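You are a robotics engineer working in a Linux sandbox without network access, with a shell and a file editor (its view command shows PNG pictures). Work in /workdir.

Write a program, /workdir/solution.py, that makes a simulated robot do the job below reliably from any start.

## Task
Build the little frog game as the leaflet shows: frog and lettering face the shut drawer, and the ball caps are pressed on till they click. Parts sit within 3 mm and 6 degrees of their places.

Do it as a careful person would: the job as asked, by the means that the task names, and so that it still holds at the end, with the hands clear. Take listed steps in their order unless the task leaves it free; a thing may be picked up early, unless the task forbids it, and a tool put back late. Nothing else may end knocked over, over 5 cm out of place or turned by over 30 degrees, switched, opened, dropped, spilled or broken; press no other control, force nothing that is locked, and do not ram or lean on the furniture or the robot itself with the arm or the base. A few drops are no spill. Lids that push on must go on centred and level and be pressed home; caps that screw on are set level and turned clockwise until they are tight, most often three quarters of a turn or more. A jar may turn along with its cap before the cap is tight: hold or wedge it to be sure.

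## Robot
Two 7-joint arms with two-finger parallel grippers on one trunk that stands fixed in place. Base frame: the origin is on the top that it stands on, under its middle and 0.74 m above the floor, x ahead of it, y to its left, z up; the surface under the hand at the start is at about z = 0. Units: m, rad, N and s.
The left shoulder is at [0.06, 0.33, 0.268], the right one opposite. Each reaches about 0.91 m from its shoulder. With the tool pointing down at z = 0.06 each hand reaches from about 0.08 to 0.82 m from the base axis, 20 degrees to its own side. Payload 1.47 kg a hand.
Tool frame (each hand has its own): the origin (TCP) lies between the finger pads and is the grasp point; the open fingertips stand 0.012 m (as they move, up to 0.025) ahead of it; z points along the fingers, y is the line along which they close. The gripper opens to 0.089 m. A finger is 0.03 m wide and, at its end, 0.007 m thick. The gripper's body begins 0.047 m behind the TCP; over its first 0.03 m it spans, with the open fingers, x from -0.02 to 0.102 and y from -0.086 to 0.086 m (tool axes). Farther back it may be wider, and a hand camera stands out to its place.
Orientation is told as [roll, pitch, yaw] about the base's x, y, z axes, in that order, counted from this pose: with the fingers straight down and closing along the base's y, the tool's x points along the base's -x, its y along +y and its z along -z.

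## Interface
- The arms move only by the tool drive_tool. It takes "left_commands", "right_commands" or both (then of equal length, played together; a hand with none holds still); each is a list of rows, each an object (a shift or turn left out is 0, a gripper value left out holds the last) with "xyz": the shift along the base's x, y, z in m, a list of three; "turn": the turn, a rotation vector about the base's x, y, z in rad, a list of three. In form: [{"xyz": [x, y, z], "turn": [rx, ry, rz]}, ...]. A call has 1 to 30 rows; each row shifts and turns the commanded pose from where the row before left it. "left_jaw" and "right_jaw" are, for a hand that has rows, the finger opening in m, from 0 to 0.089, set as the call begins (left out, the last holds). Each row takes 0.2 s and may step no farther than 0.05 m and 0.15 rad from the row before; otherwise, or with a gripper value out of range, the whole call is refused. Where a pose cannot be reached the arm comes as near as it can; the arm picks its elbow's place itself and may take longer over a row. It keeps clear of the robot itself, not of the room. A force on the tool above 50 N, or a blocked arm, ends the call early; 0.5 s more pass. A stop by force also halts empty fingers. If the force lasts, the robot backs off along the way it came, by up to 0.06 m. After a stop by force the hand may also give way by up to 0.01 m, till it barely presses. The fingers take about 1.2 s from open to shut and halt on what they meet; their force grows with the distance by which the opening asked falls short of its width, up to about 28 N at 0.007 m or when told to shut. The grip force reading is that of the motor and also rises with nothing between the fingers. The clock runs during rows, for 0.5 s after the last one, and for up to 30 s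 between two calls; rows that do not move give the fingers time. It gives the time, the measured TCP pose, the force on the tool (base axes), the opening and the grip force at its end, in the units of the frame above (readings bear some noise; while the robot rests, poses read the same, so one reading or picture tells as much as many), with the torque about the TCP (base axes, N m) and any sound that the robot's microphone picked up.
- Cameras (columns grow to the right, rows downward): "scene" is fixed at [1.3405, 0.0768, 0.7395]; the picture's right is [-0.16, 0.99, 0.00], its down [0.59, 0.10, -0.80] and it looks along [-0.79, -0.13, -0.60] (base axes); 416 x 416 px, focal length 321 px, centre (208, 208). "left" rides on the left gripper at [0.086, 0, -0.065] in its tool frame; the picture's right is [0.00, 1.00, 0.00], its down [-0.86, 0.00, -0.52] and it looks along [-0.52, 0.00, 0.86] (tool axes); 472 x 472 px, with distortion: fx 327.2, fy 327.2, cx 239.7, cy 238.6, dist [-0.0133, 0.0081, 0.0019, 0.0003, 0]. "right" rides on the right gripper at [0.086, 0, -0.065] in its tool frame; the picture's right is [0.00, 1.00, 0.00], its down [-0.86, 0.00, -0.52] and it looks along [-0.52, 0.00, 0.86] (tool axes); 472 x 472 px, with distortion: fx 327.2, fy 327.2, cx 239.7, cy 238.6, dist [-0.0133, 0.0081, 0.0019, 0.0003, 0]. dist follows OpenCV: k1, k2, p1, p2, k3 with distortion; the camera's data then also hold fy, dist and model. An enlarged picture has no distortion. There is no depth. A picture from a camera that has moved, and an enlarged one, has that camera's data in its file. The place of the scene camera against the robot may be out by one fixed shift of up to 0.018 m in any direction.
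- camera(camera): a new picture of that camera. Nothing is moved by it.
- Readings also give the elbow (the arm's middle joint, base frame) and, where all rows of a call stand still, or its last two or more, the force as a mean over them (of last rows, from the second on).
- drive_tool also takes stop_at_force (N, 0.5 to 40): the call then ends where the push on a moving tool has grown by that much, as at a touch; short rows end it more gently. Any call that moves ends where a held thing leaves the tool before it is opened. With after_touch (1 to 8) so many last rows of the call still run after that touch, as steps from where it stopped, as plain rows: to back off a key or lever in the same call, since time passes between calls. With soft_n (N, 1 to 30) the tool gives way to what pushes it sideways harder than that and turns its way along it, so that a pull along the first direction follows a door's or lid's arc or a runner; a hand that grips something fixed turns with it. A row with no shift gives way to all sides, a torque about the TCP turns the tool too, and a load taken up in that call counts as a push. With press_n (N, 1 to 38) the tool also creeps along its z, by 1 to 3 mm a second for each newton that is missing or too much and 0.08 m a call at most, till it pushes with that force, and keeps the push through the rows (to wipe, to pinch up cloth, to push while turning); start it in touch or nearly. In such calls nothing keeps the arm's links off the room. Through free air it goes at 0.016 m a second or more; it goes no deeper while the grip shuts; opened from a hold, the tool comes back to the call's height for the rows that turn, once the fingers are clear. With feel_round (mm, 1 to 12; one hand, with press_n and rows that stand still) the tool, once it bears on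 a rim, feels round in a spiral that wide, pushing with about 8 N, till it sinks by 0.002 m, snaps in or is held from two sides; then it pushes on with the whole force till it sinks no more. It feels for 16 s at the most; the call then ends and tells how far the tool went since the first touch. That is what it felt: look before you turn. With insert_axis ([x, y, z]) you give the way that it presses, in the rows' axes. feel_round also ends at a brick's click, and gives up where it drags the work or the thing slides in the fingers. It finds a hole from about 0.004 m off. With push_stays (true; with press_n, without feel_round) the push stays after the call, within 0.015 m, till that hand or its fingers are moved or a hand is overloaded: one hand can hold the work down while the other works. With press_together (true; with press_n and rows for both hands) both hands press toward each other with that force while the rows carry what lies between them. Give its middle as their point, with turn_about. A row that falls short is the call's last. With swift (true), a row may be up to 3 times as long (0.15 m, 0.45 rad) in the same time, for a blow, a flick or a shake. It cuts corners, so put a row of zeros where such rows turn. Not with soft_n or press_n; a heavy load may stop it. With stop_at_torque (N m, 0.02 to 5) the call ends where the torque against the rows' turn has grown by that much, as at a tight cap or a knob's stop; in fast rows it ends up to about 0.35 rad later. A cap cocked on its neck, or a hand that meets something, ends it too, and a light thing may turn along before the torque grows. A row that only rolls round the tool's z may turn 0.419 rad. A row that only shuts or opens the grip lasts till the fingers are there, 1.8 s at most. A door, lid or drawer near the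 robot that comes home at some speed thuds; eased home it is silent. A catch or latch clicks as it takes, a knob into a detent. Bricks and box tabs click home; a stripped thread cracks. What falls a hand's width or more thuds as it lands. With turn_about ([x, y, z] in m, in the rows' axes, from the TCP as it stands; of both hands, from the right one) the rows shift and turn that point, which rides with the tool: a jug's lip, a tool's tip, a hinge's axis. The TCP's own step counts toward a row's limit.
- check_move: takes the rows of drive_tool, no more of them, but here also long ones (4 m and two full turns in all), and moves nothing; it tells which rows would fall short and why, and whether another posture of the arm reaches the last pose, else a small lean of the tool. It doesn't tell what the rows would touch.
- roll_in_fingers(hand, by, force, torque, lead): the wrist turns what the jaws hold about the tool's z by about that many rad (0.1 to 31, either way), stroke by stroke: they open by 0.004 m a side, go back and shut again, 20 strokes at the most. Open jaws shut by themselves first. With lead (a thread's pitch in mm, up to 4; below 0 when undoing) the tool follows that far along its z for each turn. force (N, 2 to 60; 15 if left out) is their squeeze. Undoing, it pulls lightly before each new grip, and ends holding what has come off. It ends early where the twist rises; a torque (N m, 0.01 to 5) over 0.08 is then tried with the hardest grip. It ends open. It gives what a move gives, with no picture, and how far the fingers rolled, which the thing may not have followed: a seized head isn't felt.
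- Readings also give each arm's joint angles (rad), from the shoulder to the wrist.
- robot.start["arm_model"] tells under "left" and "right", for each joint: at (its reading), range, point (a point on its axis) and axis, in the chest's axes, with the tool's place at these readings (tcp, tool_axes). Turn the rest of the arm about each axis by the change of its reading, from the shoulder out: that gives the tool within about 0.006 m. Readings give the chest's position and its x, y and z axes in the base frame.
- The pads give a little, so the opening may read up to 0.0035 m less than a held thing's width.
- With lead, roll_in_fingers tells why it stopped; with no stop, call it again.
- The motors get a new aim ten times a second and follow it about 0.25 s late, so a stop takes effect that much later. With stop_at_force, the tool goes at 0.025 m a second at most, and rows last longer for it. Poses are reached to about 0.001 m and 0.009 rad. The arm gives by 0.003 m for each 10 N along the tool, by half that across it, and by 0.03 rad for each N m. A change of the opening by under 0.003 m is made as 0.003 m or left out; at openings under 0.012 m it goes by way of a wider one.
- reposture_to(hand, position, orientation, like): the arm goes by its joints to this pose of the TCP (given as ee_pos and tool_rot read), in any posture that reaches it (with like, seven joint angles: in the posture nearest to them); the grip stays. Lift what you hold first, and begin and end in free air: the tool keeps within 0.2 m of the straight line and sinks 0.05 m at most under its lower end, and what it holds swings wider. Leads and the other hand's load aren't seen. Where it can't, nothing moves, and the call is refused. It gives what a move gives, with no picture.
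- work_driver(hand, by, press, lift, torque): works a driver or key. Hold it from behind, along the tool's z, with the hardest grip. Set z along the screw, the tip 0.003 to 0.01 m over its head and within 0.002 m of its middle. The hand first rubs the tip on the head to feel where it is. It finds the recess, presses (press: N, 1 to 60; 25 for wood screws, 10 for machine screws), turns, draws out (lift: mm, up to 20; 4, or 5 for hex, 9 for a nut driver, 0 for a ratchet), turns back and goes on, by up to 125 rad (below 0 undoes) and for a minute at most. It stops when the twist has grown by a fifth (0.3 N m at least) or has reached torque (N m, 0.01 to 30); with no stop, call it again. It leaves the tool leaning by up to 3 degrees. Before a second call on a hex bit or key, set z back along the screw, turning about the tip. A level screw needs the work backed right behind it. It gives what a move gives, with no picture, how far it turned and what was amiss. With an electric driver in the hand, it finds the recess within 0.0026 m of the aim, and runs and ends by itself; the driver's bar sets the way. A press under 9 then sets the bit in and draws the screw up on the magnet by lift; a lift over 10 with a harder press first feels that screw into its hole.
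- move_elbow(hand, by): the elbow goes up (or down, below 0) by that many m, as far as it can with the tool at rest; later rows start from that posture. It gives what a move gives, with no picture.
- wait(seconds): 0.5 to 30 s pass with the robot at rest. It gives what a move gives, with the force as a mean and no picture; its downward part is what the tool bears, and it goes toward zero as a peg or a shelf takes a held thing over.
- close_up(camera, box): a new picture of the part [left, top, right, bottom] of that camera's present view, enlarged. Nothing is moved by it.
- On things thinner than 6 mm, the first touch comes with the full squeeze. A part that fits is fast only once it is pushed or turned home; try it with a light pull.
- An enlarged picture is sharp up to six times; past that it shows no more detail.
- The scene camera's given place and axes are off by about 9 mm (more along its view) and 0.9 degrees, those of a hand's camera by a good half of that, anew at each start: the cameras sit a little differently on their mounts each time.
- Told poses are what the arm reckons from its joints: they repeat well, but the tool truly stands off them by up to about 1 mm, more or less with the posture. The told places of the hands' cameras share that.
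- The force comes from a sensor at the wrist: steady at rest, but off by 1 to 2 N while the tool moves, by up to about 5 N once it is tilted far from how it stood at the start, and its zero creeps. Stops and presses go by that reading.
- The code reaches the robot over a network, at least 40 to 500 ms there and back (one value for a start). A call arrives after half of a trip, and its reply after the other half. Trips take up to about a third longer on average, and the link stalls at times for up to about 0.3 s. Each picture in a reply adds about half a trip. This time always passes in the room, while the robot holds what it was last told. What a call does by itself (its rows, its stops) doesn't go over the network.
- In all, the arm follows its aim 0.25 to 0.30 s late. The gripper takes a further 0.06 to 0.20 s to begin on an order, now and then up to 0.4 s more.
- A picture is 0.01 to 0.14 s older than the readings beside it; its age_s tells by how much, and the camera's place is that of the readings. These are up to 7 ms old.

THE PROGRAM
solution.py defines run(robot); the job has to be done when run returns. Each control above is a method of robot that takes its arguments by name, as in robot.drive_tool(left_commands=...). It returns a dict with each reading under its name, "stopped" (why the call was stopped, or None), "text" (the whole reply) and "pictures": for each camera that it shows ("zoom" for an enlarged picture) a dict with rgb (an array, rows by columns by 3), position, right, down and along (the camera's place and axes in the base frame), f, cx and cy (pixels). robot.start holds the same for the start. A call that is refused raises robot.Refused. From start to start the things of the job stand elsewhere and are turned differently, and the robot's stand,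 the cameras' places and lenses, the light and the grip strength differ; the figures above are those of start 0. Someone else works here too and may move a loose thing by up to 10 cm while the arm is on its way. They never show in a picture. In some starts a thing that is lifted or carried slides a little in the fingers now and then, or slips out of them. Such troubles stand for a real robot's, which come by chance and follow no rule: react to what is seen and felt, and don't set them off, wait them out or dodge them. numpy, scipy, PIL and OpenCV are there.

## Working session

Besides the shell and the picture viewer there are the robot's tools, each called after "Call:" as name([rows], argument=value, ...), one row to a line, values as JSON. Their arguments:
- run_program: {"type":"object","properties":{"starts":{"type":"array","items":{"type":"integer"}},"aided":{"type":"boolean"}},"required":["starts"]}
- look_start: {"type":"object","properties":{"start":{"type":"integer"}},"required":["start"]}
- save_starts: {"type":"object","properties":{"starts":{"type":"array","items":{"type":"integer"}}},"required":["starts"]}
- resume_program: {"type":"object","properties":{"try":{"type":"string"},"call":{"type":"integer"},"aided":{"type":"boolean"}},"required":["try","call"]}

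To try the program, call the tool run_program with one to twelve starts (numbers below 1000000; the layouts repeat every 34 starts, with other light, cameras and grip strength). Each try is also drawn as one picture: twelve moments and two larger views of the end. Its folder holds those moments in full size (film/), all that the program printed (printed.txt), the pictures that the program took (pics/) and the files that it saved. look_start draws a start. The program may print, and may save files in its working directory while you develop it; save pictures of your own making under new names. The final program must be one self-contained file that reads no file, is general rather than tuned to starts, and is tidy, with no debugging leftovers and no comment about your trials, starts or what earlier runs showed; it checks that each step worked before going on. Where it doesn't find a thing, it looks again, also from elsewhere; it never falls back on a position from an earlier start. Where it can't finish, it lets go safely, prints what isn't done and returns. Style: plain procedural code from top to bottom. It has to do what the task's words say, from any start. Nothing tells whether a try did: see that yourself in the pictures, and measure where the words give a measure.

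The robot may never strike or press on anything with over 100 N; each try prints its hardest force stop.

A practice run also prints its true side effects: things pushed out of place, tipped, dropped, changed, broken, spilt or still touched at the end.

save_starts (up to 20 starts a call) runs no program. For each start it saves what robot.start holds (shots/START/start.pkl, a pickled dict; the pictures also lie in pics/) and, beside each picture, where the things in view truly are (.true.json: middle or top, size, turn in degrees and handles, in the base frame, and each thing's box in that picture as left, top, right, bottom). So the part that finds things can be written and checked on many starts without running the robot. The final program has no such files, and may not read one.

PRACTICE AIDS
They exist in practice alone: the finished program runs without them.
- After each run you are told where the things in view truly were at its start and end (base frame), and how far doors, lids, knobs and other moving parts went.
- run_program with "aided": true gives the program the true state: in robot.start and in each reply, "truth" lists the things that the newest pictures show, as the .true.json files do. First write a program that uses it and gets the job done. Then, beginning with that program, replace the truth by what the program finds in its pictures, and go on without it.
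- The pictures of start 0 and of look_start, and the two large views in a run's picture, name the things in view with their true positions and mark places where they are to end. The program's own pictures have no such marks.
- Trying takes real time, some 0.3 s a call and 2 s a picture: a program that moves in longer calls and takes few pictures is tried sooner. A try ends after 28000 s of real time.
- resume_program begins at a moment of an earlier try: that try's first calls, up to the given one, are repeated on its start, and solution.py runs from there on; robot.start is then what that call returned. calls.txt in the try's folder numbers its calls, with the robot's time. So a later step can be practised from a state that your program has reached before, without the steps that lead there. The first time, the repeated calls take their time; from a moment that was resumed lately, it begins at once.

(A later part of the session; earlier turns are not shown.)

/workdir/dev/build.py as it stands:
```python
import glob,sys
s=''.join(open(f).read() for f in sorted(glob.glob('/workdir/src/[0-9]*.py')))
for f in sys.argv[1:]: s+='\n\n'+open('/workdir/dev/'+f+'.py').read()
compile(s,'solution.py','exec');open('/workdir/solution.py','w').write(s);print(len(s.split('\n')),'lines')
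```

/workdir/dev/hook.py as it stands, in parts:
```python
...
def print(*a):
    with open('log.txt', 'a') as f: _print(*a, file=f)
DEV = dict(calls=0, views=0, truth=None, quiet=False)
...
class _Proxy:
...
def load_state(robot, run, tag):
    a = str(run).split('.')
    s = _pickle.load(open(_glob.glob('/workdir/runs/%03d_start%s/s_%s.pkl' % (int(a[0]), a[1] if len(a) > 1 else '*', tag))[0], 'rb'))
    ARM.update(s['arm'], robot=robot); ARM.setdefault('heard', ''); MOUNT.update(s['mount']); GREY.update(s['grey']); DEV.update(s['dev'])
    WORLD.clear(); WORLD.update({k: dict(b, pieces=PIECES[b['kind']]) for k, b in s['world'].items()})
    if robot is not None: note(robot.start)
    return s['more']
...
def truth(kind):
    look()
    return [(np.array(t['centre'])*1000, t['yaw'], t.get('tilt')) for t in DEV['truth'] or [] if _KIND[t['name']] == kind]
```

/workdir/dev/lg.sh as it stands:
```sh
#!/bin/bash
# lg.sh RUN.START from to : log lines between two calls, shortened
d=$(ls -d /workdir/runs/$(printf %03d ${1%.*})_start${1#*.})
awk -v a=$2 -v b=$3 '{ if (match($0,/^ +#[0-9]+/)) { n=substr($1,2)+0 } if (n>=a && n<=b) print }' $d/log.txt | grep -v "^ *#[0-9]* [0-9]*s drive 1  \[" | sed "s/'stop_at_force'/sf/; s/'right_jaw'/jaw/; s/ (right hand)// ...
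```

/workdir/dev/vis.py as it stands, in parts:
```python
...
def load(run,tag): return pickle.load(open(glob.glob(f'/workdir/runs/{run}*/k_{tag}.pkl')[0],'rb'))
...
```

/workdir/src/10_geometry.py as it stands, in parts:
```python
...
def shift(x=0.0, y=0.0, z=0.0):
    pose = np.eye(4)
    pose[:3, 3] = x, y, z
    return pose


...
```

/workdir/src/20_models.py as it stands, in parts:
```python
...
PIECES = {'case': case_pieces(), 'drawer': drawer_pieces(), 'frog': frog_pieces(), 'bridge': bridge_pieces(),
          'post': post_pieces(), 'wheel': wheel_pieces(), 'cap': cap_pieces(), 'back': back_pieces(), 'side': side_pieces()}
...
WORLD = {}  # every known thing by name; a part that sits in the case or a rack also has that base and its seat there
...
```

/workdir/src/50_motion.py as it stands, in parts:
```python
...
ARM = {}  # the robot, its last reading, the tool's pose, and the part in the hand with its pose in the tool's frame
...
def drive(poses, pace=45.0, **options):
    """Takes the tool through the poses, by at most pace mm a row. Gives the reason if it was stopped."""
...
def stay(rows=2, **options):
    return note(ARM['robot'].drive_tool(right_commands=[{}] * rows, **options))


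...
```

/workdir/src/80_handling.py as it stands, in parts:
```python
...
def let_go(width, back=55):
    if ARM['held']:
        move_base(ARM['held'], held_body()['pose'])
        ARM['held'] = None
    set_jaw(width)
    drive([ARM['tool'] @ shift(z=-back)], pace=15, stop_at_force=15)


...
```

```bash
cd /workdir
cat > dev/slides.py <<'EOF'
import sys,glob,re
import numpy as np
for a in sys.argv[1:]:
  for d in sorted(glob.glob('/workdir/runs/%03d_start*'%int(a)),key=lambda d:int(d.split('start')[1])):
    L=open(d+'/log.txt').read().split('\n');out=[];g=None;first=False;holds=[];t0=0;t=0
    def flush():
        global holds,first
        if holds and first:
            b=holds[0]
            for h,bar in zip(holds[1:],(.08,.15)):
                if h[0]>b[0]+bar:b=h
            v=b[1]
            big=np.linalg.norm(v[:3])>2.5 or np.linalg.norm(v[3:])>3 or b[0]<.5
            out.append('%s%s'%(g,(' **s%.2f %s'%(b[0],v)) if big else ''));first=False
        holds=[]
    for l in L:
        m=re.match(r'\s+#(\d+) (\d+)s',l)
        if m: t=int(m.group(2))
        if "'right_jaw': 0.0}" in l: t0=t
        m=re.match(r'  \* grasp (\S+( \d)?) [\d.]+ \[',l)
        if m: flush();g=m.group(1).replace(' ','');first=True
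        m=re.match(r'  \* hold \d+ \d ([\d.]+) \[(.*)\]',l)
        if m: holds.append((float(m.group(1)),np.array(m.group(2).split(),float)))
        elif holds: flush()
        if 'left the tool' in l: out.append('%s DROP after %ds'%(g,t-t0));first=False
    print('#',d.split('/')[-1],'; '.join(out))
EOF
python dev/slides.py 25 26 27
```

```text
# 025_start8 drawer; frog DROP after 5s; frog DROP after 5s; frog DROP after 104s
# 025_start11 drawer
# 026_start8 None DROP after 160s
# 027_start0 cap1; drawer; frog; wheel; cap1; cap2; cap2
# 027_start1 cap1; cap2; drawer; frog; bridge1; wheel; cap1 **s0.66 [-1.7 -0.7  2.6  0.   2.9  0. ]; cap2
# 027_start2 drawer; frog; wheel; cap1 **s0.65 [-6.3  0.7  6.3  0.  -1.4 -0.2]; cap2
# 027_start3 frog; wheel; drawer; frog; wheel; cap1 DROP after 7s; cap1 DROP after 7s; cap1; cap1 DROP after 7s; cap1 DROP after 7s; cap1; cap2
# 027_start4 cap2; drawer; frog; frog DROP after 3s; wheel; cap1 **s0.61 [15.4  1.9 -6.7 -0.  -9.2  0.6]; cap1 **s0.55 [-1.8  1.1 -0.2 -0.   9.1 -0.3]; cap1; cap1 DROP after 38s; cap1 DROP after 38s; cap2 **s0.75 [ 2.6  1.  -4.   0.   8.1 -0.1]; cap2; cap2; cap2; cap2; cap2
# 027_start5 frog; drawer; frog **s0.89 [-0.1 -0.4  1.3  7.3 -0.4  1.4]; frog DROP after 5s; frog DROP after 5s; wheel; cap1; cap2 DROP after 8s; cap2 DROP after 8s; cap2 **s0.87 [-3.3 -1.2 -0.2  0.   9.7  0.1]
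# 027_start6 frog; wheel; drawer; frog; wheel; cap1; cap2; cap2; cap2; cap2; cap2; cap2
# 027_start7 drawer; frog; wheel; cap1; cap2 DROP after 6s; cap2 DROP after 6s; cap2; cap2; cap2; cap2 **s0.95 [ 0.6 -1.1  6.1  0.2 -4.2 -0.2]
# 027_start9 drawer; frog; wheel; back; cap1 **s0.41 [1.  0.8 5.3 0.  1.  0. ]; cap1 **s0.50 [ 3.   0.7  3.2 -0.  -5.3 -0.6]; cap1 **s0.53 [ 3.4  0.7  2.4  0.  -6.  -0.3]; cap1 **s0.55 [ 1.7  0.6  2.8 -0.1 -3.7 -0.4]; cap1 **s0.55 [ 3.8  1.5  1.9 -0.  -3.6 -0.3]; cap2
# 027_start10 frog; cap1; drawer; frog; wheel; back; cap1; cap2
# 027_start11 drawer; frog; wheel; cap1; cap1; cap2
# 027_start12 drawer; frog **s0.68 [ 3.2 -0.8  0.4 -2.4  1.7  2.4]; wheel; back; cap1; cap2
```

```bash
cd /workdir && grep -h "\* grasp" runs/027_start4/log.txt | cut -c1-150 | head -20
```

```text
  * grasp cap 1 -0.0 [  13.9    0.    18.  -127.3   -0.   127.3] 39
  * grasp cap 2 0.02 [  13.9    0.    18.  -127.3   -0.   127.3] 39
  * grasp cap 2 0.02 [  13.9    0.    18.  -127.3   -0.   127.3] 39
  * grasp drawer 0.22 [ 34.   30.   35.6 127.3 127.3  -0. ] 19
  * grasp drawer -0.0 [  0.  -27.   36.  127.3 127.3  -0. ] 36
  * grasp frog 0.46 [  -0.     0.    27.2  127.3 -127.3    0. ] 60
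  * grasp bridge 1 -0.0 [ -0.    0.   55.9   0.  180.    0. ] 26
  * grasp bridge 1 -0.0 [ -0.    0.   55.9   0.  180.    0. ] 26
  * grasp bridge 2 -0.0 [ -0.    0.   55.9   0.  180.    0. ] 26
  * grasp post 1 -0.0 [  -0.     0.    44.9  127.3 -127.3    0. ] 26
  * grasp post 2 -0.0 [  -0.     0.    44.9  127.3 -127.3    0. ] 26
  * grasp wheel 0.58 [ -0.    0.   19.7   0.  180.    0. ] 42.7
  * grasp back -0.0 [ -0.    0.  126.7   0.  180.    0. ] 20
  * grasp side 1 -0.0 [ 25.    0.   74.7   0.  180.    0. ] 20
  * grasp side 1 -0.0 [ 25.    0.   74.7   0.  180.    0. ] 20
  * grasp side 1 -0.0 [ 25.    0.   74.7   0.  180.    0. ] 20
  * grasp side 1 -0.0 [ 25.    0.   74.7   0.  180.    0. ] 20
  * grasp side 2 -0.0 [ 25.    0.   74.7   0.  180.    0. ] 20
  * grasp cap 1 3.26 [  16.9    0.    18.  -127.3   -0.   127.3] 39
  * grasp cap 1 3.11 [  13.9    0.    18.  -127.3   -0.   127.3] 39
```

```bash
cd /workdir && sed -i 's/(\\S+( \\d)?) \[\\d.\]+ \\\[/(\\S+( \\d)?) -?[\\d.]+ \\[/' dev/slides.py && sed -i "s/if 'left the tool' in l:/if 'left the tool' in l and '#' in l:/" dev/slides.py && python dev/slides.py 25 27
```

```text
# 025_start8 drawer; frog DROP after 5s
# 025_start11 drawer
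# 027_start0 cap1; drawer; frog; bridge1; bridge2; post1; post2; wheel; back; side1; side2; cap1; cap2; cap2
# 027_start1 cap1; cap2; drawer; frog; bridge1; bridge2; post1; post2; wheel; back **s0.94 [ 1.  -0.5  2.7 -0.3 -0.3 -0.3]; side1; side2; cap1 **s0.66 [-1.7 -0.7  2.6  0.   2.9  0. ]; cap2
# 027_start2 frog; cap1; drawer; frog; bridge1; bridge2; post1; post2; wheel; back; side1; side2; cap1 **s0.65 [-6.3  0.7  6.3  0.  -1.4 -0.2]; cap2
# 027_start3 frog; wheel; cap2; drawer; frog; bridge1; bridge2; post1; post2; wheel; back; side1; side2; cap1 DROP after 7s; cap1; cap1 DROP after 7s; cap1; cap2
# 027_start4 cap1; cap2; drawer; frog; bridge1 DROP after 3s; bridge1 **s0.75 [ 5.4  1.4 -3.5  0.3 -1.8 -0.1]; bridge2; post1 **s0.81 [ 1.4  1.  -0.2 -0.1 -4.2  0.2]; post2; wheel; back; side1; side1 **s0.97 [ 1.4  1.2 11.3  0.2 -1.1  0.1]; side1 **s0.96 [ 5.6  1.2  8.2  0.1 -3.7 -0. ]; side2; cap1 **s0.61 [15.4  1.9 -6.7 -0.  -9.2  0.6]; cap1 **s0.55 [-1.8  1.1 -0.2 -0.   9.1 -0.3]; cap1; cap1 DROP after 38s; cap2 **s0.75 [ 2.6  1.  -4.   0.   8.1 -0.1]; cap2; cap2; cap2; cap2; cap2
# 027_start5 frog; drawer; frog **s0.89 [-0.1 -0.4  1.3  7.3 -0.4  1.4]; bridge1; bridge2; post1 DROP after 5s; post2; wheel; back; side1 **s0.96 [-2.1 -0.9  4.   0.  -1.4 -0.2]; side2 **s0.95 [-2.7 -1.   4.2  0.  -1.2 -0.1]; cap1; cap2 DROP after 8s; cap2 **s0.87 [-3.3 -1.2 -0.2  0.   9.7  0.1]
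# 027_start6 frog; wheel; drawer; frog; bridge1; bridge2; post1; post2; wheel; back; side1; side2; cap1; cap2; cap2; cap2; cap2; cap2; cap2
# 027_start7 frog **s0.71 [ 2.8 -1.2 -1.5 -0.3 -4.6  0.1]; drawer; frog; bridge1; bridge2 **s0.79 [  7.5  -1.    5.   -0.1 -13.5   0.4]; bridge2; post1; post2; wheel; back; side1; side2; cap1; cap2 DROP after 6s; cap2; cap2; cap2; cap2 **s0.95 [ 0.6 -1.1  6.1  0.2 -4.2 -0.2]
# 027_start9 wheel; drawer; frog; bridge1; bridge2; post1; post2; wheel; back; side1; side2; cap1 **s0.41 [1.  0.8 5.3 0.  1.  0. ]; cap1 **s0.50 [ 3.   0.7  3.2 -0.  -5.3 -0.6]; cap1 **s0.53 [ 3.4  0.7  2.4  0.  -6.  -0.3]; cap1 **s0.55 [ 1.7  0.6  2.8 -0.1 -3.7 -0.4]; cap1 **s0.55 [ 3.8  1.5  1.9 -0.  -3.6 -0.3]; cap2
# 027_start10 frog; wheel; cap1; drawer; frog; bridge1; bridge2; post1; post2; wheel; back; side1; side2; cap1; cap2
# 027_start11 drawer; frog; bridge1; bridge2; post1; post2; wheel; back; side1; side2; cap1; cap1; cap2
# 027_start12 frog; cap2; drawer; frog **s0.68 [ 3.2 -0.8  0.4 -2.4  1.7  2.4]; bridge1; bridge2; post1; post2; wheel; back; side1 **s0.95 [ 2.4 -1.  -0.6 -0.1 -0.5 -0.1]; side2 **s0.95 [ 2.7 -1.1 -0.  -0.  -0.7 -0.1]; cap1; cap2
```

```bash
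cd /workdir && cat > /tmp/q.py <<'EOF'
import sys,glob,pickle,re
import numpy as np
np.set_printoptions(precision=0,suppress=True)
for d in sorted(glob.glob('/workdir/runs/027_start*'))+['/workdir/runs/025_start8']:
    L=open(d+'/log.txt').read().split('\n')
    for i,l in enumerate(L):
        if 'left the tool' in l and l.strip().startswith('#'):
            n=int(l.split()[0][1:]);print(d[-11:],re.sub(' +',' ',l)[:110], 'thud' if 'thud' in l else '')
            print('     prev',re.sub(' +',' ',[x for x in L[:i] if x.strip().startswith('#')][-1])[:90])
            k=0
            for f in sorted(glob.glob(d+'/v_*.pkl')):
                v=pickle.load(open(f,'rb'))
                if v['call']<n: held=v;continue
                if k<1 and v['truth']:
                    k+=1
                    print('     ',[(t['name'],np.array(t['centre'])*1000,t['tilt']) for t in v['truth'] if t['name'] in('ball cap','frog','mill post','bridge') and (t['centre'][2]<.07 and (t['tilt']>5 or t['name']=='ball cap'))])
EOF
python /tmp/q.py
```

```text
/027_start3  #269 792s drive 30 [ 641.6 -354. 259.5] F [ 0.7 -0.5 -1.1] w 0.0 j [-0.2 1. ] stopped in row 14 (right hand): thud
     prev  #268 788s drive 1 {'stop_at_force': 15} [ 659.4 -465.5 56.9] F [ 1.2 -0.4 -1.5] w 24.8 j 
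      [('ball cap', array([ 431., -210.,   13.]), 90), ('ball cap', array([ 643., -497.,   13.]), 90)]
/027_start3  #293 856s drive 30 [ 462.8 -205.7 273.3] F [ 1.5 -0.5 -1.2] w 0.0 j [ 0.3 -0.3] stopped in row 15 (right hand thud
     prev  #292 852s drive 1 {'stop_at_force': 15} [ 552.7 -267.3 54.5] F [ 0. -0.4 -0.6] w 24.5 j [
      [('ball cap', array([ 431., -210.,   13.]), 90), ('ball cap', array([ 419., -297.,   13.]), 90)]
/027_start4  #114 335s drive 1 {'stop_at_force': 15} [285.2 246.8 95.9] F [-0.1 0. -0.6] w 0.0 j [1. 0.8] stopped in row 1 
     prev  #113 333s drive 1 [284.5 247.1 71.4] F [-0.8 0.5 -0.2] w 11.9 j [1. 0.9] 
      [('ball cap', array([ 390., -275.,   13.]), 90), ('ball cap', array([ 530., -249.,   13.]), 90)]
/027_start4  #446 1192s drive 5 {'stop_at_force': 10} [ 527.8 -250.7 52.5] F [-0.8 -0.8 -0.3] w 0.0 j [-0. 0.1] stopped in 
     prev  #445 1184s drive 22 [ 528.9 -250.1 243. ] F [-1.2 -0.7 -0.5] w 24.9 j [-0.1 0.1] 
      [('ball cap', array([ 390., -275.,   13.]), 90), ('ball cap', array([ 556., -211.,   13.]), 90)]
/027_start5  #149 411s drive 11 [367.9 162.4 233. ] F [-0.5 0. -0.2] w 0.0 j [1.1 0.6] stopped in row 5 (right hand): the  
     prev  #148 409s drive 1 {'stop_at_force': 15} [367.3 163.3 85.8] F [-0.4 0.1 -0.4] w 11.9 j [1.
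      [('mill post', array([416., 143.,  14.]), 110), ('ball cap', array([ 716., -439.,   13.]), 90), ('ball cap', array([ 822., -333.,   13.]), 90)]
/027_start5  #338 892s drive 19 [ 570.8 -303.9 248.6] F [-0.6 0.1 0. ] w 0.0 j [-0.3 1.8] stopped in row 19 (right hand):  thud
     prev  #337 887s drive 1 {'stop_at_force': 15} [ 816.8 -332. 53. ] F [-0.3 0.2 -0.1] w 34.8 j [0
      [('mill post', array([416., 143.,  14.]), 110), ('ball cap', array([ 658., -270.,   13.]), 90)]
/027_start7  #315 744s drive 30 [ 674.2 -174.2 258.5] F [ 0.3 -1. -0.2] w 0.0 j [-0.6 -1.6] stopped in row 13 (right hand) thud
     prev  #314 741s drive 1 {'stop_at_force': 15} [ 801.6 -380.9 57.2] F [ 0.2 -1.3 0. ] w 24.8 j [
      [('ball cap', array([ 558., -531.,   13.]), 90)]
/025_start8  #62 157s drive 30 [ 390.8 -370.8 226. ] F [ 0. -0.3 -0.5] w 15.5 j [-0.2 1.6] stopped in row 6 (right hand):  thud
     prev  #61 155s drive 1 {'stop_at_force': 15} [ 390.3 -375.5 53. ] F [ 0.4 0. -1.9] w 46.1 j [-0
      [('frog', array([ 292., -338.,   21.]), 97), ('ball cap', array([ 510., -538.,   13.]), 90), ('ball cap', array([ 520., -458.,   13.]), 90)]
```

```bash
cd /workdir && cat dev/views.py; cat dev/off.py; dev/lg.sh 27.9 225 240 | head -40;  dev/lg.sh 27.2 305 322 | head -40
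```

```text
exec(open('/workdir/dev/off.py').read())
# views.py RUN cols size n n n ... (a-b ranges) : saved views with the world model of that moment drawn if size ends in m
run=sys.argv[1];cols=int(sys.argv[2]);model=sys.argv[3].endswith('m');size=int(sys.argv[3].rstrip('m'));ns=[]
for a in sys.argv[4:]: ns+=list(range(int(a.split('-')[0]),int(a.split('-')[-1])+1))
ims=[]
for n in ns:
    v=vload(run,n,True);bs=[]
    if model:
        bs=[b for k,b in WORLD.items() if k!=ARM['held'] and k!='robot']
        if ARM['held']: bs.append(dict(WORLD[ARM['held']],pose=ARM['tool']@ARM['hold']))
    ims.append(draw(v,bs,size=size,txt='%d #%d'%(n,v['d']['call'])))
sheet(ims,cols)
"""offline helpers: exec src into this namespace"""
import glob,pickle,sys,time,json
for _f in sorted(glob.glob('/workdir/src/[0-9]*.py')): exec(compile(open(_f).read(),_f,'exec'))
np.set_printoptions(precision=2,suppress=True,linewidth=170)
def kload(run,tag):
    P=pickle.load(open(glob.glob(f'/workdir/runs/{run}*/k_{tag}.pkl')[0],'rb'));h=P['hand'];r=P['reading']
    hh=h if h!='scene' else 'right'
    T=frame(Rotation.from_euler('xyz',r[hh+'_tool_rot']).as_matrix()@np.diag([-1.,1,-1]),1000*np.array(r[hh+'_ee_pos']))
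    if h not in GREY: GREY[h]=table_grey(pickle.load(open('/workdir/shots/0/start.pkl','rb'))['pictures'][h]);MOUNT.setdefault(h,np.eye(4))
    return view_of(P,h,hand_body(T,r[hh+'_width']*1000))
def draw(view,bodies,others=[],size=520,txt='',found=True):
    k=size/view['size'];im=cv2.resize((255*(view['rgb'][:,:,::-1]/255)**.75).astype(np.uint8),(size,size),interpolation=cv2.INTER_CUBIC)
    for b in bodies:
        p,n,c=outline(dict(view,screens=[s for s in view['screens'] if 'kind' not in s]),b,[o for o in others+bodies if o is not b])
        for q in (project(view,carry(b['pose'],p))+.5)*k-.5: cv2.circle(im,tuple((q*16).astype(int)),20,(255,0,255),-1,cv2.LINE_AA,4)
        for m in b.get('matches',[]):
            if m['view'] is view and found:
                for q in (m['pixels']+.5)*k-.5: cv2.circle(im,tuple((q*16).astype(int)),12,(255,255,0),-1,cv2.LINE_AA,4)
    cv2.putText(im,txt,(4,14),0,.5,(0,255,255),1);return im
def sheet(ims,cols,f='/tmp/a.png'):
    h=max(i.shape[0] for i in ims);w=max(i.shape[1] for i in ims)
    ims=[np.pad(i,((0,h-i.shape[0]),(0,w-i.shape[1]),(0,0))) for i in ims]
    while len(ims)%cols: ims.append(np.zeros_like(ims[0]))
    cv2.imwrite(f,np.vstack([np.hstack(ims[i:i+cols]) for i in range(0,len(ims),cols)]))
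def six(T): return np.r_[T[:3,3],Rotation.from_matrix(T[:3,:3]).as_rotvec()/DEG]
def ortho(view,T,lim,px=520,grid=5):
    """view re-projected on the x-y plane of T"""
    a0,a1,b0,b1=lim;s=max(a1-a0,b1-b0)/px
    A,B=np.meshgrid(np.arange(a0,a1,s),np.arange(b1,b0,-s))
    im=sample(view['rgb'],project(view,carry(T,np.dstack([A,B,0*A]))))[:,:,::-1]
    im=(255*(im/255.)**.6).astype(np.uint8).copy();o=im.copy()
    for k in np.arange(np.ceil(a0/grid)*grid,a1,grid):
        x=int(round((k-a0)/s));cv2.line(o,(x,0),(x,9999),(255,255,0),1);[cv2.putText(i,'%g'%k,(x+2,12),0,0.38,(255,0,255),1) for i in(im,o)]
    for k in np.arange(np.ceil(b0/grid)*grid,b1,grid):
        y=int(round((b1-k)/s));cv2.line(o,(0,y),(9999,y),(255,255,0),1);[cv2.putText(i,'%g'%k,(2,y-2),0,0.38,(255,0,255),1) for i in(im,o)]
    return cv2.addWeighted(im,0.75,o,0.25,0)
XZ=spin(PI/2*X_AXIS); YZ=spin(PI/2*Z_AXIS)@XZ
def rundir(run):
    a=str(run).split('.');return glob.glob('/workdir/runs/%03d_start%s'%(int(a[0]),a[1] if len(a)>1 else '*'))[0]
def startof(run): return int(rundir(run).split('start')[1])
class FakeRobot:
    def __init__(s,n): s.start=pickle.load(open(f'/workdir/shots/{n}/start.pkl','rb'))
KIND={'game case':'case','score drawer':'drawer','frog':'frog','ball cap':'cap','mill wheel':'wheel','mill post':'post','bridge':'bridge','back board':'back','side board':'side','leaflet':'leaflet'}
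def true_body(t):
    k=KIND[t['name']];c=1000*np.array(t['centre']);T=flat(c[0],c[1],t['yaw']*DEG,c[2])
    if k=='leaflet': return body_of(k,flat(c[0],c[1],t['yaw']*DEG)@shift(0,-96.5,0))
    if k=='cap' and t['tilt']>45: T=T@spin(PI/2*Y_AXIS)
    co=corners_of(body_of(k,np.eye(4)));m=(co.min(0)+co.max(0))/2
    if k=='case': m[2]=88.5
    return body_of(k,T@shift(*-m))
def truth_of(n):
    return [true_body(t) for t in json.load(open(f'/workdir/shots/{n%34}/pics/000_scene.true.json'))['things']]
def vload(run,n,state=False):
    d=pickle.load(open(rundir(run)+f'/v_{n:03d}.pkl','rb'));v=d['view'];v['rgb']=v['rgb'].astype(np.float32)
    GREY.update(d['grey'])
    if state:
        MOUNT.update(d['mount']);WORLD.clear();WORLD.update({k:body_of(*b) if type(b) is tuple else dict(b,pieces=PIECES[b['kind']]) for k,b in d['world'].items()});ARM.update(held=d['held'],hold=d['hold'],tool=d['tool'],width=d['width'])
    v['masks']=colour_masks(np.log(v['rgb']+4)-GREY[v['camera']]);v['screens']=[hand_body(d['tool'],d['width'])];v['d']=d
    if v['camera']=='scene' and 'joints' in d:
        if 'start' not in ARM: ARM['start']=FakeRobot(0).start
        v['screens'].append(arm_body(forward([d['joints']])[2][0],d['tool']))
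    if d['held']: v['screens'].append(body_of(d['held'].split()[0],d['tool']@d['hold']))
    return v
def sload(run,tag):
    s=pickle.load(open(rundir(run)+f'/s_{tag}.pkl','rb'))
    ARM.update(s['arm']);MOUNT.update(s['mount']);GREY.update(s['grey']);WORLD.clear();WORLD.update({k:dict(b,pieces=PIECES[b['kind']]) for k,b in s['world'].items()});return s['more']
def nviews(run): return len(glob.glob(rundir(run)+'/v_*.pkl'))
SYM={'cap':360,'wheel':180,'post':180,'bridge':180}
def errs(tr):
    o=[]
    for k,b in WORLD.items():
        c=[t for t in tr if t['kind']==b['kind']]
        if not c: continue
        t=min(c,key=lambda t:norm(extent(t)[0]-extent(b)[0]));d=norm(extent(t)[0]-extent(b)[0])
        ax=2 if b['kind']=='cap' else 0
        a=(np.arctan2(*b['pose'][1::-1,ax])-np.arctan2(*t['pose'][1::-1,ax]))/DEG;m=SYM.get(b['kind'],360);a=(a+m/2)%m-m/2
        o.append('%s %.0f/%.0f'%(k,d,a)+('(%.2f)'%b['merit'] if 'merit' in b else '')+(' !!!' if d>8 or abs(a)>12 else ''))
    return '  '.join(o)+' missing %s'%[p for p in PARTS if p not in WORLD]
def world_from_truth(n):
    begin(FakeRobot(n))
    for b in truth_of(n):
        k=b['kind'];name=k if k in('case','leaflet') else new_name(k)
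        if k=='cap': b['pose']=b['pose']@spin(PI*Z_AXIS) if b['pose'][2,0]<0 else b['pose']
        if k in('cap','wheel','frog','drawer'): b['pose'][2,3]-=corners_of(b)[:,2].min()
        WORLD[name]=b
    WORLD['board rack']=body_of('board rack',WORLD['back']['pose']@inv(SLOTS['board rack'][0][1]))
    WORLD['peg rack']=body_of('peg rack',WORLD['post 1']['pose']@inv(SLOTS['peg rack'][0][1]))
 #225 view 63 right
 * refit case right 0.87 99 [-0.2 -0.2 0.2 -0. -0. -0. ]
 * confirm side 2 0.95 [-0. -0.2 0. 0. -0. -0. ]
 * seated side 2 None
=== STATE cap1 call 225
 * grasp cap 1 2.89 [13.9 0. 18. -127.3 -0. 127.3] 39
 #226 592s drive 10 {jaw: 0.039} [391.5 -280.2 239.9] F [0.2 0.8 -0.3] w 38.7 j [0. 1.7] 
 #227 599s drive 5 {sf: 10, jaw: 0.039} [393.5 -280.1 96.3] F [0.1 0.8 0. ] w 38.7 j [0.1 1.7] 
 #228 view 64 right
 * confirm cap 1 0.95 0.95 [0. -0.2 0.6 -0.6 -0. -0. ]
 #229 603s drive 3 {sf: 5} [392.2 -279.7 26.4] F [-0.1 0.7 0. ] w 38.7 j [0.1 1.7] 
 #230 605s drive 2 {jaw: 0.0} [392.1 -279.6 26.6] F [-0.1 0.5 0.3] w 25.0 j [0.1 1.7] 
 #232 608s drive 1 {sf: 15} [393. -279.9 51.5] F [0.1 0.7 -0.4] w 25.0 j [0.1 1.7] 
 #233 615s drive 30 [369. -208.7 291.7] F [-0.2 0.4 -0.6] w 25.0 j [0.3 0. ] 
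 #234 620s drive 18 [297.6 -30.7 327.9] F [0.2 0.7 -0.4] w 25.0 j [0.6 -0.8] 
 #235 626s drive 4 {sf: 10} [299.1 -31.3 207.2] F [0. 1. -0.4] w 25.0 j [0.8 -0.4] 
 #236 view 65 right
 * refit case right 0.79 76 [9. -1.8 0.4 -0. 0. 0.7]
 #237 view 66 scene
 * scene view 0.58 [-7.3 2.7 -0. 0. 0. 0. ]
 * hold 3 2 0.28 [1.1 -0.2 0.4 -0. 0.2 0. ]
 * hold 8 2 0.41 [1. 0.8 5.3 0. 1. 0. ]
 * hold 20 2 0.43 [1.1 0.8 5.3 0. 0.9 -0.1]
 #238 629s drive 2 {sf: 6} [301.7 -32.9 195. ] F [-0.1 0.8 -0.6] w 25.0 j [0.8 -0.3] stopped in row 2: FORCE
 * follow [0.2 0.3 5.5 0.1 0.6 -0.1]
 #239 631s drive 1 {sf: 20} [301.5 -32.7 208.8] F [0. 1. -0.7] w 25.0 j [0.8 -0.3] 
 #240 view 67 right
 * refit case right 0.85 116 [-3. 0.7 0. -0. 0. -0.4]
 #305 view 95 right
 * refit case right 0.93 110 [0.4 -0.4 0.4 0. -0. -0. ]
 * confirm side 2 0.94 [-0. 0. 0. 0.1 -0. 0.3]
 * seated side 2 None
=== STATE cap1 call 305
 * grasp cap 1 2.62 [19.2 -0. 23.1 -142.8 -0. 109.6] 39
 #306 736s drive 10 {jaw: 0.039} [485.7 103.9 242.1] F [-0.3 0.7 0.2] w 38.7 j [0.9 1.2] 
 #307 743s drive 4 {sf: 10, jaw: 0.039} [486.7 106.8 98. ] F [-0.5 0.5 0.4] w 38.7 j [0.8 1.4] 
 #308 view 96 right
 * confirm cap 1 0.96 0.97 [1.1 -1.7 0. 0.1 0.2 0.1]
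 #309 747s drive 3 {sf: 5} [505.8 101.7 31.8] F [-0.6 0.6 0.2] w 38.7 j [0.7 1.5] 
 #310 749s drive 2 [487.5 104.4 99. ] F [-0.2 0.6 0.2] w 38.7 j [0.8 1.4] 
 * grasp cap 1 2.28 [17.4 -0. 29.9 -142.8 -0. 109.6] 39
 #311 750s drive 1 {jaw: 0.039} [480.4 105.8 97.5] F [-0.3 0.5 0.2] w 38.7 j [0.8 1.4] 
 #312 view 97 right
 * confirm cap 1 0.95 0.95 [-0. 0.1 0.1 0.2 0. -0. ]
 #313 754s drive 3 {sf: 5} [498.7 100.8 28.8] F [-0.6 0.4 0.3] w 38.7 j [0.7 1.5] 
 #314 756s drive 2 [480.4 105.9 98.1] F [-0.4 0.4 0.3] w 38.7 j [0.8 1.4] 
 * grasp cap 1 2.28 [17.4 -0. 29.9 -142.8 -0. 109.6] 39
 #315 view 98 right
 * confirm cap 1 0.96 0.96 [-0. -0.4 -0. -0.2 0. 0. ]
 #316 760s drive 3 {sf: 5} [498.8 101.6 29.4] F [-0.5 0.8 0.5] w 38.7 j [0.7 1.5] 
 #317 762s drive 2 [480.3 104.6 97.5] F [-0.5 0.7 0.1] w 38.7 j [0.8 1.4] 
 * grasp cap 1 2.28 [17.4 -0. 29.9 -142.8 -0. 109.6] 39
 #318 view 99 right
 * confirm cap 1 0.95 0.95 [0. 0.4 0.1 -0.1 -0. 0. ]
 #319 766s drive 3 {sf: 5} [499. 101.5 28.9] F [-0.3 0.5 0.6] w 38.7 j [0.7 1.5] 
 #320 768s drive 2 [479.5 104.6 98.1] F [-0.4 0.4 0.1] w 38.7 j [0.8 1.4] 
 * grasp cap 1 2.28 [17.4 -0. 29.9 -142.8 -0. 109.6] 39
 #321 view 100 right
 * confirm cap 1 0.96 0.96 [-0. -0.3 -0.2 -0.2 0. 0. ]
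 #322 772s drive 3 {sf: 5} [499.2 102.5 28.8] F [-0.4 0.8 0.4] w 38.7 j [0.7 1.5] 
```

```bash
cd /workdir && dev/lg.sh 27.2 323 345 "hold\|drive 1 " | head -30; python dev/views.py 27.9 2 480m 65 66 && cp /tmp/a.png /tmp/a1.png && python dev/views.py 27.2 2 480m 102 103 && python -c "
import cv2,numpy as np
cv2.imwrite('/tmp/a.png',np.vstack([cv2.imread('/tmp/a1.png'),cv2.imread('/tmp/a.png')]))"
```

```text
 #323 774s drive 2 {jaw: 0.0} [499.1 101.6 29.2] F [-0.4 0.5 0.5] w 24.9 j [0.7 1.5] 
 #326 784s drive 30 [224.5 -26.8 388.8] F [-0.1 2.6 -1.2] w 24.9 j [0.8 -0.8] 
 #327 787s drive 12 [200.7 -93. 407.1] F [0.9 2.5 -1.8] w 24.9 j [0.6 -1.6] 
 #328 796s drive 5 {sf: 10} [200.8 -93.7 219.2] F [0.3 2.3 -1.6] w 24.9 j [0.5 -0.8] 
 #329 view 101 right
 * refit case right 0.89 89 [0.4 0.1 -0.4 0. -0. 0.2]
 #330 view 102 scene
 * scene view 0.63 [-0.6 1. -0. 0. 0. -0. ]
 #332 view 103 right
 * refit case right 0.81 109 [-0.3 0.2 -0.5 0.1 -0. -0. ]
 #333 view 104 scene
 * scene view 0.63 [-0.4 0.8 -0. 0. 0. -0. ]
 #334 801s drive 2 {sf: 6} [193.4 -94.7 206.1] F [0.7 2.2 -1.3] w 24.9 j [0.5 -0.7] stopped in row 2: FORCE
 * follow [-0.9 -0.3 11.9 -0.2 0.6 -0.3]
 #336 view 105 right
 * refit case right 0.79 112 [0.1 0. -0.5 0.1 -0. 0. ]
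 #337 view 106 scene
 * scene view 0.63 [-0.5 0.8 -0. 0. 0. -0. ]
 #338 805s drive 2 {sf: 6} [192.9 -94.7 206.1] F [0.6 2.1 -1.9] w 24.9 j [0.5 -0.7] stopped in row 2: FORCE
 * follow [-0. -0.2 11.8 0.2 0.1 0.1]
 #340 view 107 right
 * refit case right 0.83 106 [-0.1 0.1 -0.5 0.1 -0. -0. ]
 #341 view 108 scene
 * scene view 0.63 [-0.3 0.7 -0. 0. 0. -0. ]
 #342 809s drive 2 {sf: 6} [193.9 -94.3 205.8] F [0.2 2.4 -1.8] w 24.9 j [0.5 -0.7] stopped in row 2: FORCE
 * follow [-0.1 0.1 11.6 -0.3 0.1 -0.1]
 #344 view 109 right
 * refit case right 0.82 110 [-0. -0.2 -0.5 0. -0. -0. ]
 #345 view 110 scene
 * scene view 0.58 [-0.5 0.8 -0. 0. 0. -0. ]
```

View /tmp/a.png

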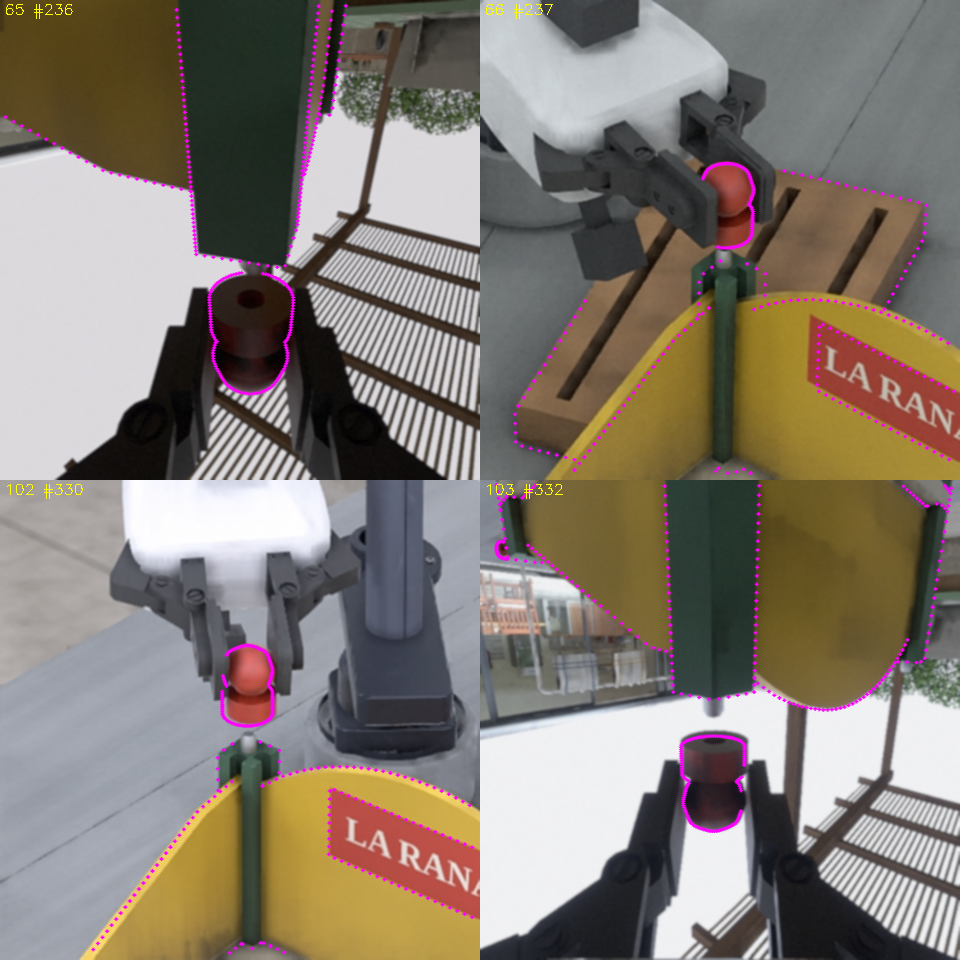

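```bash
cd /workdir
cat >> dev/hook.py <<'EOF'
def load_view(robot, run, tag, n):
    load_state(robot, run, tag); a = str(run).split('.')
    d = _pickle.load(open('/workdir/runs/%03d_start%s/v_%03d.pkl' % (int(a[0]), a[1], n), 'rb'))
    WORLD.clear(); WORLD.update({k: dict(b, pieces=PIECES[b['kind']]) for k, b in d['world'].items()})
    ARM.update(held=d['held'], hold=d['hold']); DEV.update(calls=d['call'], views=n)
    if d['held']: ARM.update(grasp=dict(hold=d['hold'], width=d['width'], jaw=d['width'] + 14, cost=0), origin=dict(WORLD[d['held']]))
EOF
cat > dev/t.py <<'EOF'
def run(robot):
    load_view(_Proxy(robot),'27.9','cap1',65)
    T0=ARM['tool'].copy()
    drive([shift(3,1,-7) @ T0], pace=10, stop_at_force=3)
    drive([shift(3,1,-16) @ T0], pace=3, stop_at_force=3)
    stay(2,press_n=20,feel_round=5,insert_axis=[0,0,-1])
    print(ARM['reading']['text'][:60], ARM['reading']['stopped'])
    print(truth('cap'))
    stay(8,press_n=25,insert_axis=[0,0,-1])
    print(truth('cap'))
    let_go(39)
    print(truth('cap'))
EOF
python dev/build.py hook t
```

```text
1750 lines
```

Call:
resume_program(try="027_start9", call=236, aided=true)

```text
start 9: the program ran to its end; ended at 651 s after 10 calls; force stops 0; side effects: none; picture: runs/030_start9/film.png
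truly, at the start (base frame, m): game case middle [0.455, -0.073, 0.089], turned 26.0 degrees; back board middle [0.138, 0.004, 0.07], turned 135.0 degrees; side board middle [0.173, 0.039, 0.053], turned 135.0 degrees; side board middle [0.209, 0.074, 0.053], turned 135.0 degrees; frog middle [0.611, -0.524, 0.033], turned 24.0 degrees; mill post middle [0.368, 0.092, 0.03], turned 135.0 degrees; bridge middle [0.283, 0.177, 0.033], turned -135.0 degrees; mill post middle [0.332, 0.127, 0.03], turned 135.0 degrees; bridge middle [0.23, 0.23, 0.033], turned -135.0 degrees; mill wheel middle [0.534, -0.365, 0.015], turned 19.0 degrees; score drawer middle [0.78, -0.342, 0.019], turned -59.0 degrees; ball cap middle [0.672, -0.576, 0.013], turned 35.0 degrees; ball cap middle [0.392, -0.281, 0.013], turned 91.0 degrees; leaflet middle [0.365, -0.555, 0.133], turned 124.0 degrees
truly, at the end (base frame, m): game case middle [0.454, -0.071, 0.089], turned 26.0 degrees; back board middle [0.412, 0.018, 0.124], turned 26.0 degrees; side board middle [0.355, -0.118, 0.107], turned 116.0 degrees; side board middle [0.552, -0.023, 0.107], turned 116.0 degrees; frog middle [0.453, -0.072, 0.091], turned 26.0 degrees; mill post middle [0.458, -0.139, 0.072], turned 26.0 degrees; bridge middle [0.391, -0.099, 0.075], turned -154.0 degrees; mill post middle [0.505, -0.117, 0.072], turned 26.0 degrees; bridge middle [0.515, -0.04, 0.075], turned -154.0 degrees; mill wheel middle [0.482, -0.129, 0.088], turned 26.0 degrees; score drawer middle [0.469, -0.103, 0.027], turned 26.0 degrees; ball cap middle [0.672, -0.576, 0.013], turned 35.0 degrees; ball cap middle [0.311, -0.029, 0.186], turned -170.0 degrees
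```

```bash
cd /workdir && cut -c1-600 runs/030_start9/log.txt; cat runs/030_start9/printed.txt | tail -5
```

```text
   #237 628s drive 1 {'stop_at_force': 3} [302.3 -30.3 200. ] F [ 0.   0.8 -0.5] w 25.0 j [ 0.8 -0.4]   
   #238 629s drive 4 {'stop_at_force': 3} [302.5 -30.5 195.4] F [-0.1  0.5  0.1] w 25.0 j [ 0.8 -0.3] stopped in row 4 (right hand): the force on the tool changed by as much as was asked; the comma  
   #239 639s drive 2 {'press_n': 20, 'feel_round': 5, 'insert_axis': [0, 0, -1]} [297.4 -30.9 182.6] F [0.5 1.3 0.3] w 25.0 j [ 0.8 -0.3] stopped in row 2 (right hand): it sank and bears again, or is held from two sides; the commande  HEARD snap
time_s: 639.0
left_ee_pos: [-0.348, 0.79, 0.5078]
left_tool_ stopped in row 2 (right hand): it sank and bears again, or is held from two sides; the commanded pose is now the measured one
   #240 view 66 right
[(array([ 672., -576.,   13.]), 35.0, 90), (array([311., -29., 186.]), -170.0, 0)]
   #241 642s drive 8 {'press_n': 25, 'insert_axis': [0, 0, -1]} [297.3 -30.8 182.3] F [-4.3 -6.  25.1] w 25.0 j [ 0.8 -0.2]   
   #242 view 67 right
[(array([ 672., -576.,   13.]), 35.0, 90), (array([311., -29., 186.]), -170.0, 0)]
   #243 645s drive 2 {'right_jaw': 0.039} [297.3 -30.8 182.3] F [-0.1  0.6 -0.1] w 38.7 j [ 0.8 -0.2]   
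   #244 646s drive 1  [297.3 -30.8 182.4] F [ 0.   0.7 -0.1] w 38.7 j [ 0.8 -0.2]   
   #245 650s drive 4 {'stop_at_force': 15} [243.2 -40.3 169.2] F [ 0.3  0.9 -0.3] w 38.7 j [ 1.3 -0.2]   
   #246 view 68 right
[(array([ 672., -576.,   13.]), 35.0, 90), (array([311., -29., 186.]), -170.0, 0)]
```

```bash
cd /workdir && dev/lg.sh 27.3 88 116 "hold 8\|hold 20"; dev/lg.sh 27.2 92 119 "hold 8\|hold 20"
```

```text
 #88 view 23 scene
 * lane 1 [0. 0. 0. 0. 0. 0.] []
 * grasp drawer 0.75 [-34. 58.5 35.2 119.3 119.3 -15.7] 19
 #89 313s drive 27 {jaw: 0.019} [774. -323.3 229.9] F [0.3 0.2 -0.5] w 18.7 j [0.3 -2.4] 
 #90 319s drive 4 {sf: 10, jaw: 0.019} [772.1 -323.3 102.6] F [0.1 -0.1 0. ] w 18.7 j [0.3 -2.3] 
 #91 view 24 right
 * confirm drawer 0.87 0.84 [-2.1 -0.2 0. -0. -0. -0. ]
 #92 324s drive 3 {sf: 5} [787.4 -333. 34.7] F [0. 0. 0.] w 18.7 j [0.2 -2.3] 
 #93 326s drive 2 {jaw: 0.0} [787.4 -333.3 35.2] F [0.3 0. -0.1] w 4.7 j [0.2 -2.3] 
 #95 329s drive 1 {sf: 15} [787.1 -332.9 59.7] F [0.2 0.2 -2. ] w 4.7 j [0.3 -2.4] 
 #96 332s drive 12 [675.9 -164.5 301. ] F [0.4 0. -1.9] w 4.7 j [0.3 -2. ] 
 #97 344s drive 7 {sf: 10} [676.2 -164.4 46.8] F [0.3 0.2 -1.7] w 4.7 j [0.2 -1.8] 
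 #98 view 25 right
 #99 view 26 scene
 * scene view 0.83 [-0. 0.1 0. 0. 0. -0. ]
 * hold 3 2 0.73 [0.8 0.6 0.8 0.2 0.2 -0. ]
 #100 351s drive 4 {sf: 6} [577.9 -93.1 47.3] F [0.2 -0.3 -2.3] w 4.7 j [0.3 -1.6] 
 * follow [0.1 -0.1 -0.8 0.2 0.2 0.2]
 #101 353s drive 2 {jaw: 0.013} [577.9 -92.9 47.8] F [0.3 -0.1 -0.2] w 13.0 j [0.3 -1.6] 
 #103 357s drive 4 {sf: 15} [566.4 -84.4 100.5] F [0.3 -0.3 -0.2] w 13.0 j [0.3 -1.6] 
 * grasp drawer -0.0 [0. -27. 36. 127.3 127.3 -0. ] 36
 #104 360s drive 7 {jaw: 0.036} [666.1 -115. 240.9] F [0.1 -0.1 0.1] w 36.0 j [0.4 -2.1] 
 #105 366s drive 4 {sf: 10, jaw: 0.036} [666.2 -115.7 114.7] F [-0.5 0. 0.1] w 36.0 j [0.4 -2. ] 
 #106 view 27 right
 * refit case right 0.0 0 [0. 0. 0. 0. 0. 0.]
 * confirm drawer 0.88 [0.2 -1.4 -1.6 0.8 0. 0.1]
 #107 371s drive 3 {sf: 5} [669. -115.6 43.2] F [-0.3 -0.2 0.1] w 36.0 j [0.3 -2. ] 
 #108 373s drive 2 {jaw: 0.0} [668.7 -115.7 42.8] F [-0.6 0.1 0.6] w 22.0 j [0.3 -2. ] 
 #110 376s drive 3 {sf: 6} [659.8 -110.1 43. ] F [-1. 0.1 0.2] w 22.0 j [0.3 -2. ] stopped in row 2: FORCE
 * follow [0.3 -70. -1.4 0.8 -0.1 0. ]
 #111 378s drive 30 {sf: 4} [656.5 -106.7 43.4] F [-0.6 0.2 0.8] w 22.0 j [0.3 -2. ] stopped in row 8: FORCE
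 * shut [1.2 -71.4 -1.1 0.7 -0.1 -0.2]
 #112 380s drive 2 {jaw: 0.036} [656.8 -107.2 43. ] F [-0.1 -0.2 -0.1] w 36.0 j [0.3 -2. ] 
 #114 385s drive 4 {sf: 15} [657.5 -107.9 97.5] F [-0.3 -0.1 -0.1] w 36.0 j [0.3 -2. ] 
 #115 view 28 right
 * refit case right 0.0 0 [0. 0. 0. 0. 0. 0.]
 * confirm drawer 0.0 [0. 0. 0. 0. -0. -0.]
 * seated drawer case
=== STATE frog call 115
 * grasp frog 0.46 [0. 0. 27.2 127.3 127.3 -0. ] 60
 #116 390s drive 11 {jaw: 0.06} [530.8 -288.2 239.2] F [0.2 -0.3 -0.1] w 60.1 j [0.2 -1.5] 
 #92 253s drive 1 {sf: 20} [582.7 -304.8 48.9] F [-0.3 -0.1 -1.6] w 4.8 j [-0. -2.4] 
 #93 view 32 right
 #94 view 33 scene
 * scene view 0.93 [-0.4 5.8 -0. -0. 0. -0. ]
 * hold 3 2 0.83 [-2. -0.5 1. 0.1 0.4 0.1]
 #95 257s drive 5 {sf: 6} [569.2 -291.3 51.2] F [0. -0.2 -1.5] w 4.8 j [-0. -2.4] stopped in row 2: FORCE
 * follow [0.7 -135.3 0.5 -0.1 -0.1 -0.2]
 #96 258s drive 2 {sf: 20} [582.6 -302.5 48.6] F [0.3 -0.2 -1.9] w 4.8 j [-0. -2.4] 
 #97 view 34 right
 #98 view 35 scene
 * scene view 0.94 [-0.1 10.5 -0. -0. 0. -0. ]
 * hold 3 2 0.8 [-2.4 -0.5 0.8 0.2 0.5 0. ]
 #99 262s drive 4 {sf: 6} [566.3 -288.8 50.2] F [-0.1 0.4 -1.6] w 4.8 j [-0. -2.4] stopped in row 2: FORCE
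 * follow [-0.1 -119.3 1.5 -0.2 -0.2 -0.7]
 #100 263s drive 2 {sf: 20} [579.8 -300.7 49.4] F [0.2 -0.4 -1.7] w 4.8 j [-0. -2.4] 
 #101 view 36 right
 #102 view 37 scene
 * scene view 0.95 [0. 12.9 -0. -0. 0. -0. ]
 * hold 3 2 0.78 [-1.7 -0.5 0.6 0.1 0.2 0.1]
 #103 267s drive 4 {sf: 6} [564.8 -286.5 51.6] F [0. -0.2 -1.6] w 4.8 j [-0. -2.4] stopped in row 2: FORCE
 * follow [0.3 -118. 0.6 -0. 0.3 -0.2]
 #104 269s drive 2 {sf: 20} [579.7 -298.8 50.2] F [-0.1 0.1 -1.7] w 4.8 j [-0. -2.4] 
 #105 view 38 right
 #106 view 39 scene
 * scene view 0.94 [0.2 15.3 -0. -0. 0. -0. ]
 * hold 3 2 0.73 [-1.4 -0.6 0.8 0. 0.4 0.1]
 #107 272s drive 4 {sf: 6} [562.7 -284.7 52.3] F [-0.1 -0.4 -1.6] w 4.8 j [-0. -2.4] stopped in row 2: FORCE
 * follow [0.1 -116.6 0.8 0.1 -0.2 -0.2]
 #108 274s drive 2 {sf: 20} [578.4 -297.9 50.4] F [-0.3 0. -1.8] w 4.8 j [-0. -2.4] 
 #109 view 40 right
 #110 view 41 scene
 * scene view 0.94 [0.5 17.3 -0. -0. 0. -0. ]
 * hold 3 2 0.78 [-1.2 -0.6 0.6 -0.1 0.2 0.1]
 #111 278s drive 4 {sf: 6} [561.9 -281.6 54.1] F [-0.1 0.3 -2. ] w 4.8 j [-0. -2.3] stopped in row 2: FORCE
 * follow [1.4 -115.2 0.4 0. 0. -0. ]
 #112 279s drive 2 {sf: 20} [577.5 -297. 52.4] F [0. -0.2 -1.4] w 4.8 j [-0. -2.4] 
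 #113 view 42 right
 #114 view 43 scene
 * scene view 0.6 [1.2 17.4 -0. -0. 0. -0. ]
 * hold 3 2 0.77 [-0.8 -0.6 0.3 -0.1 -0.1 -0. ]
 #115 283s drive 4 {sf: 6} [559.1 -279.1 51.4] F [-0.1 -0.2 -1.9] w 4.8 j [-0. -2.3] stopped in row 2: FORCE
 * follow [1.3 -112.2 0.8 0.1 -0.4 0.1]
 #116 285s drive 2 {sf: 20} [577.4 -296.6 50.8] F [0.1 0. -1.4] w 4.8 j [-0. -2.4] 
 #117 view 44 right
 #118 view 45 scene
 * scene view 0.34 [1.4 10.1 -0. -0. -0. -0. ]
 * AGAIN case
=== STATE again118 call 118
 #119 293s drive 30 [482.5 -142.8 306.4] F [-0.5 -0.7 -1.5] w 4.8 j [0.1 0.6] 
```

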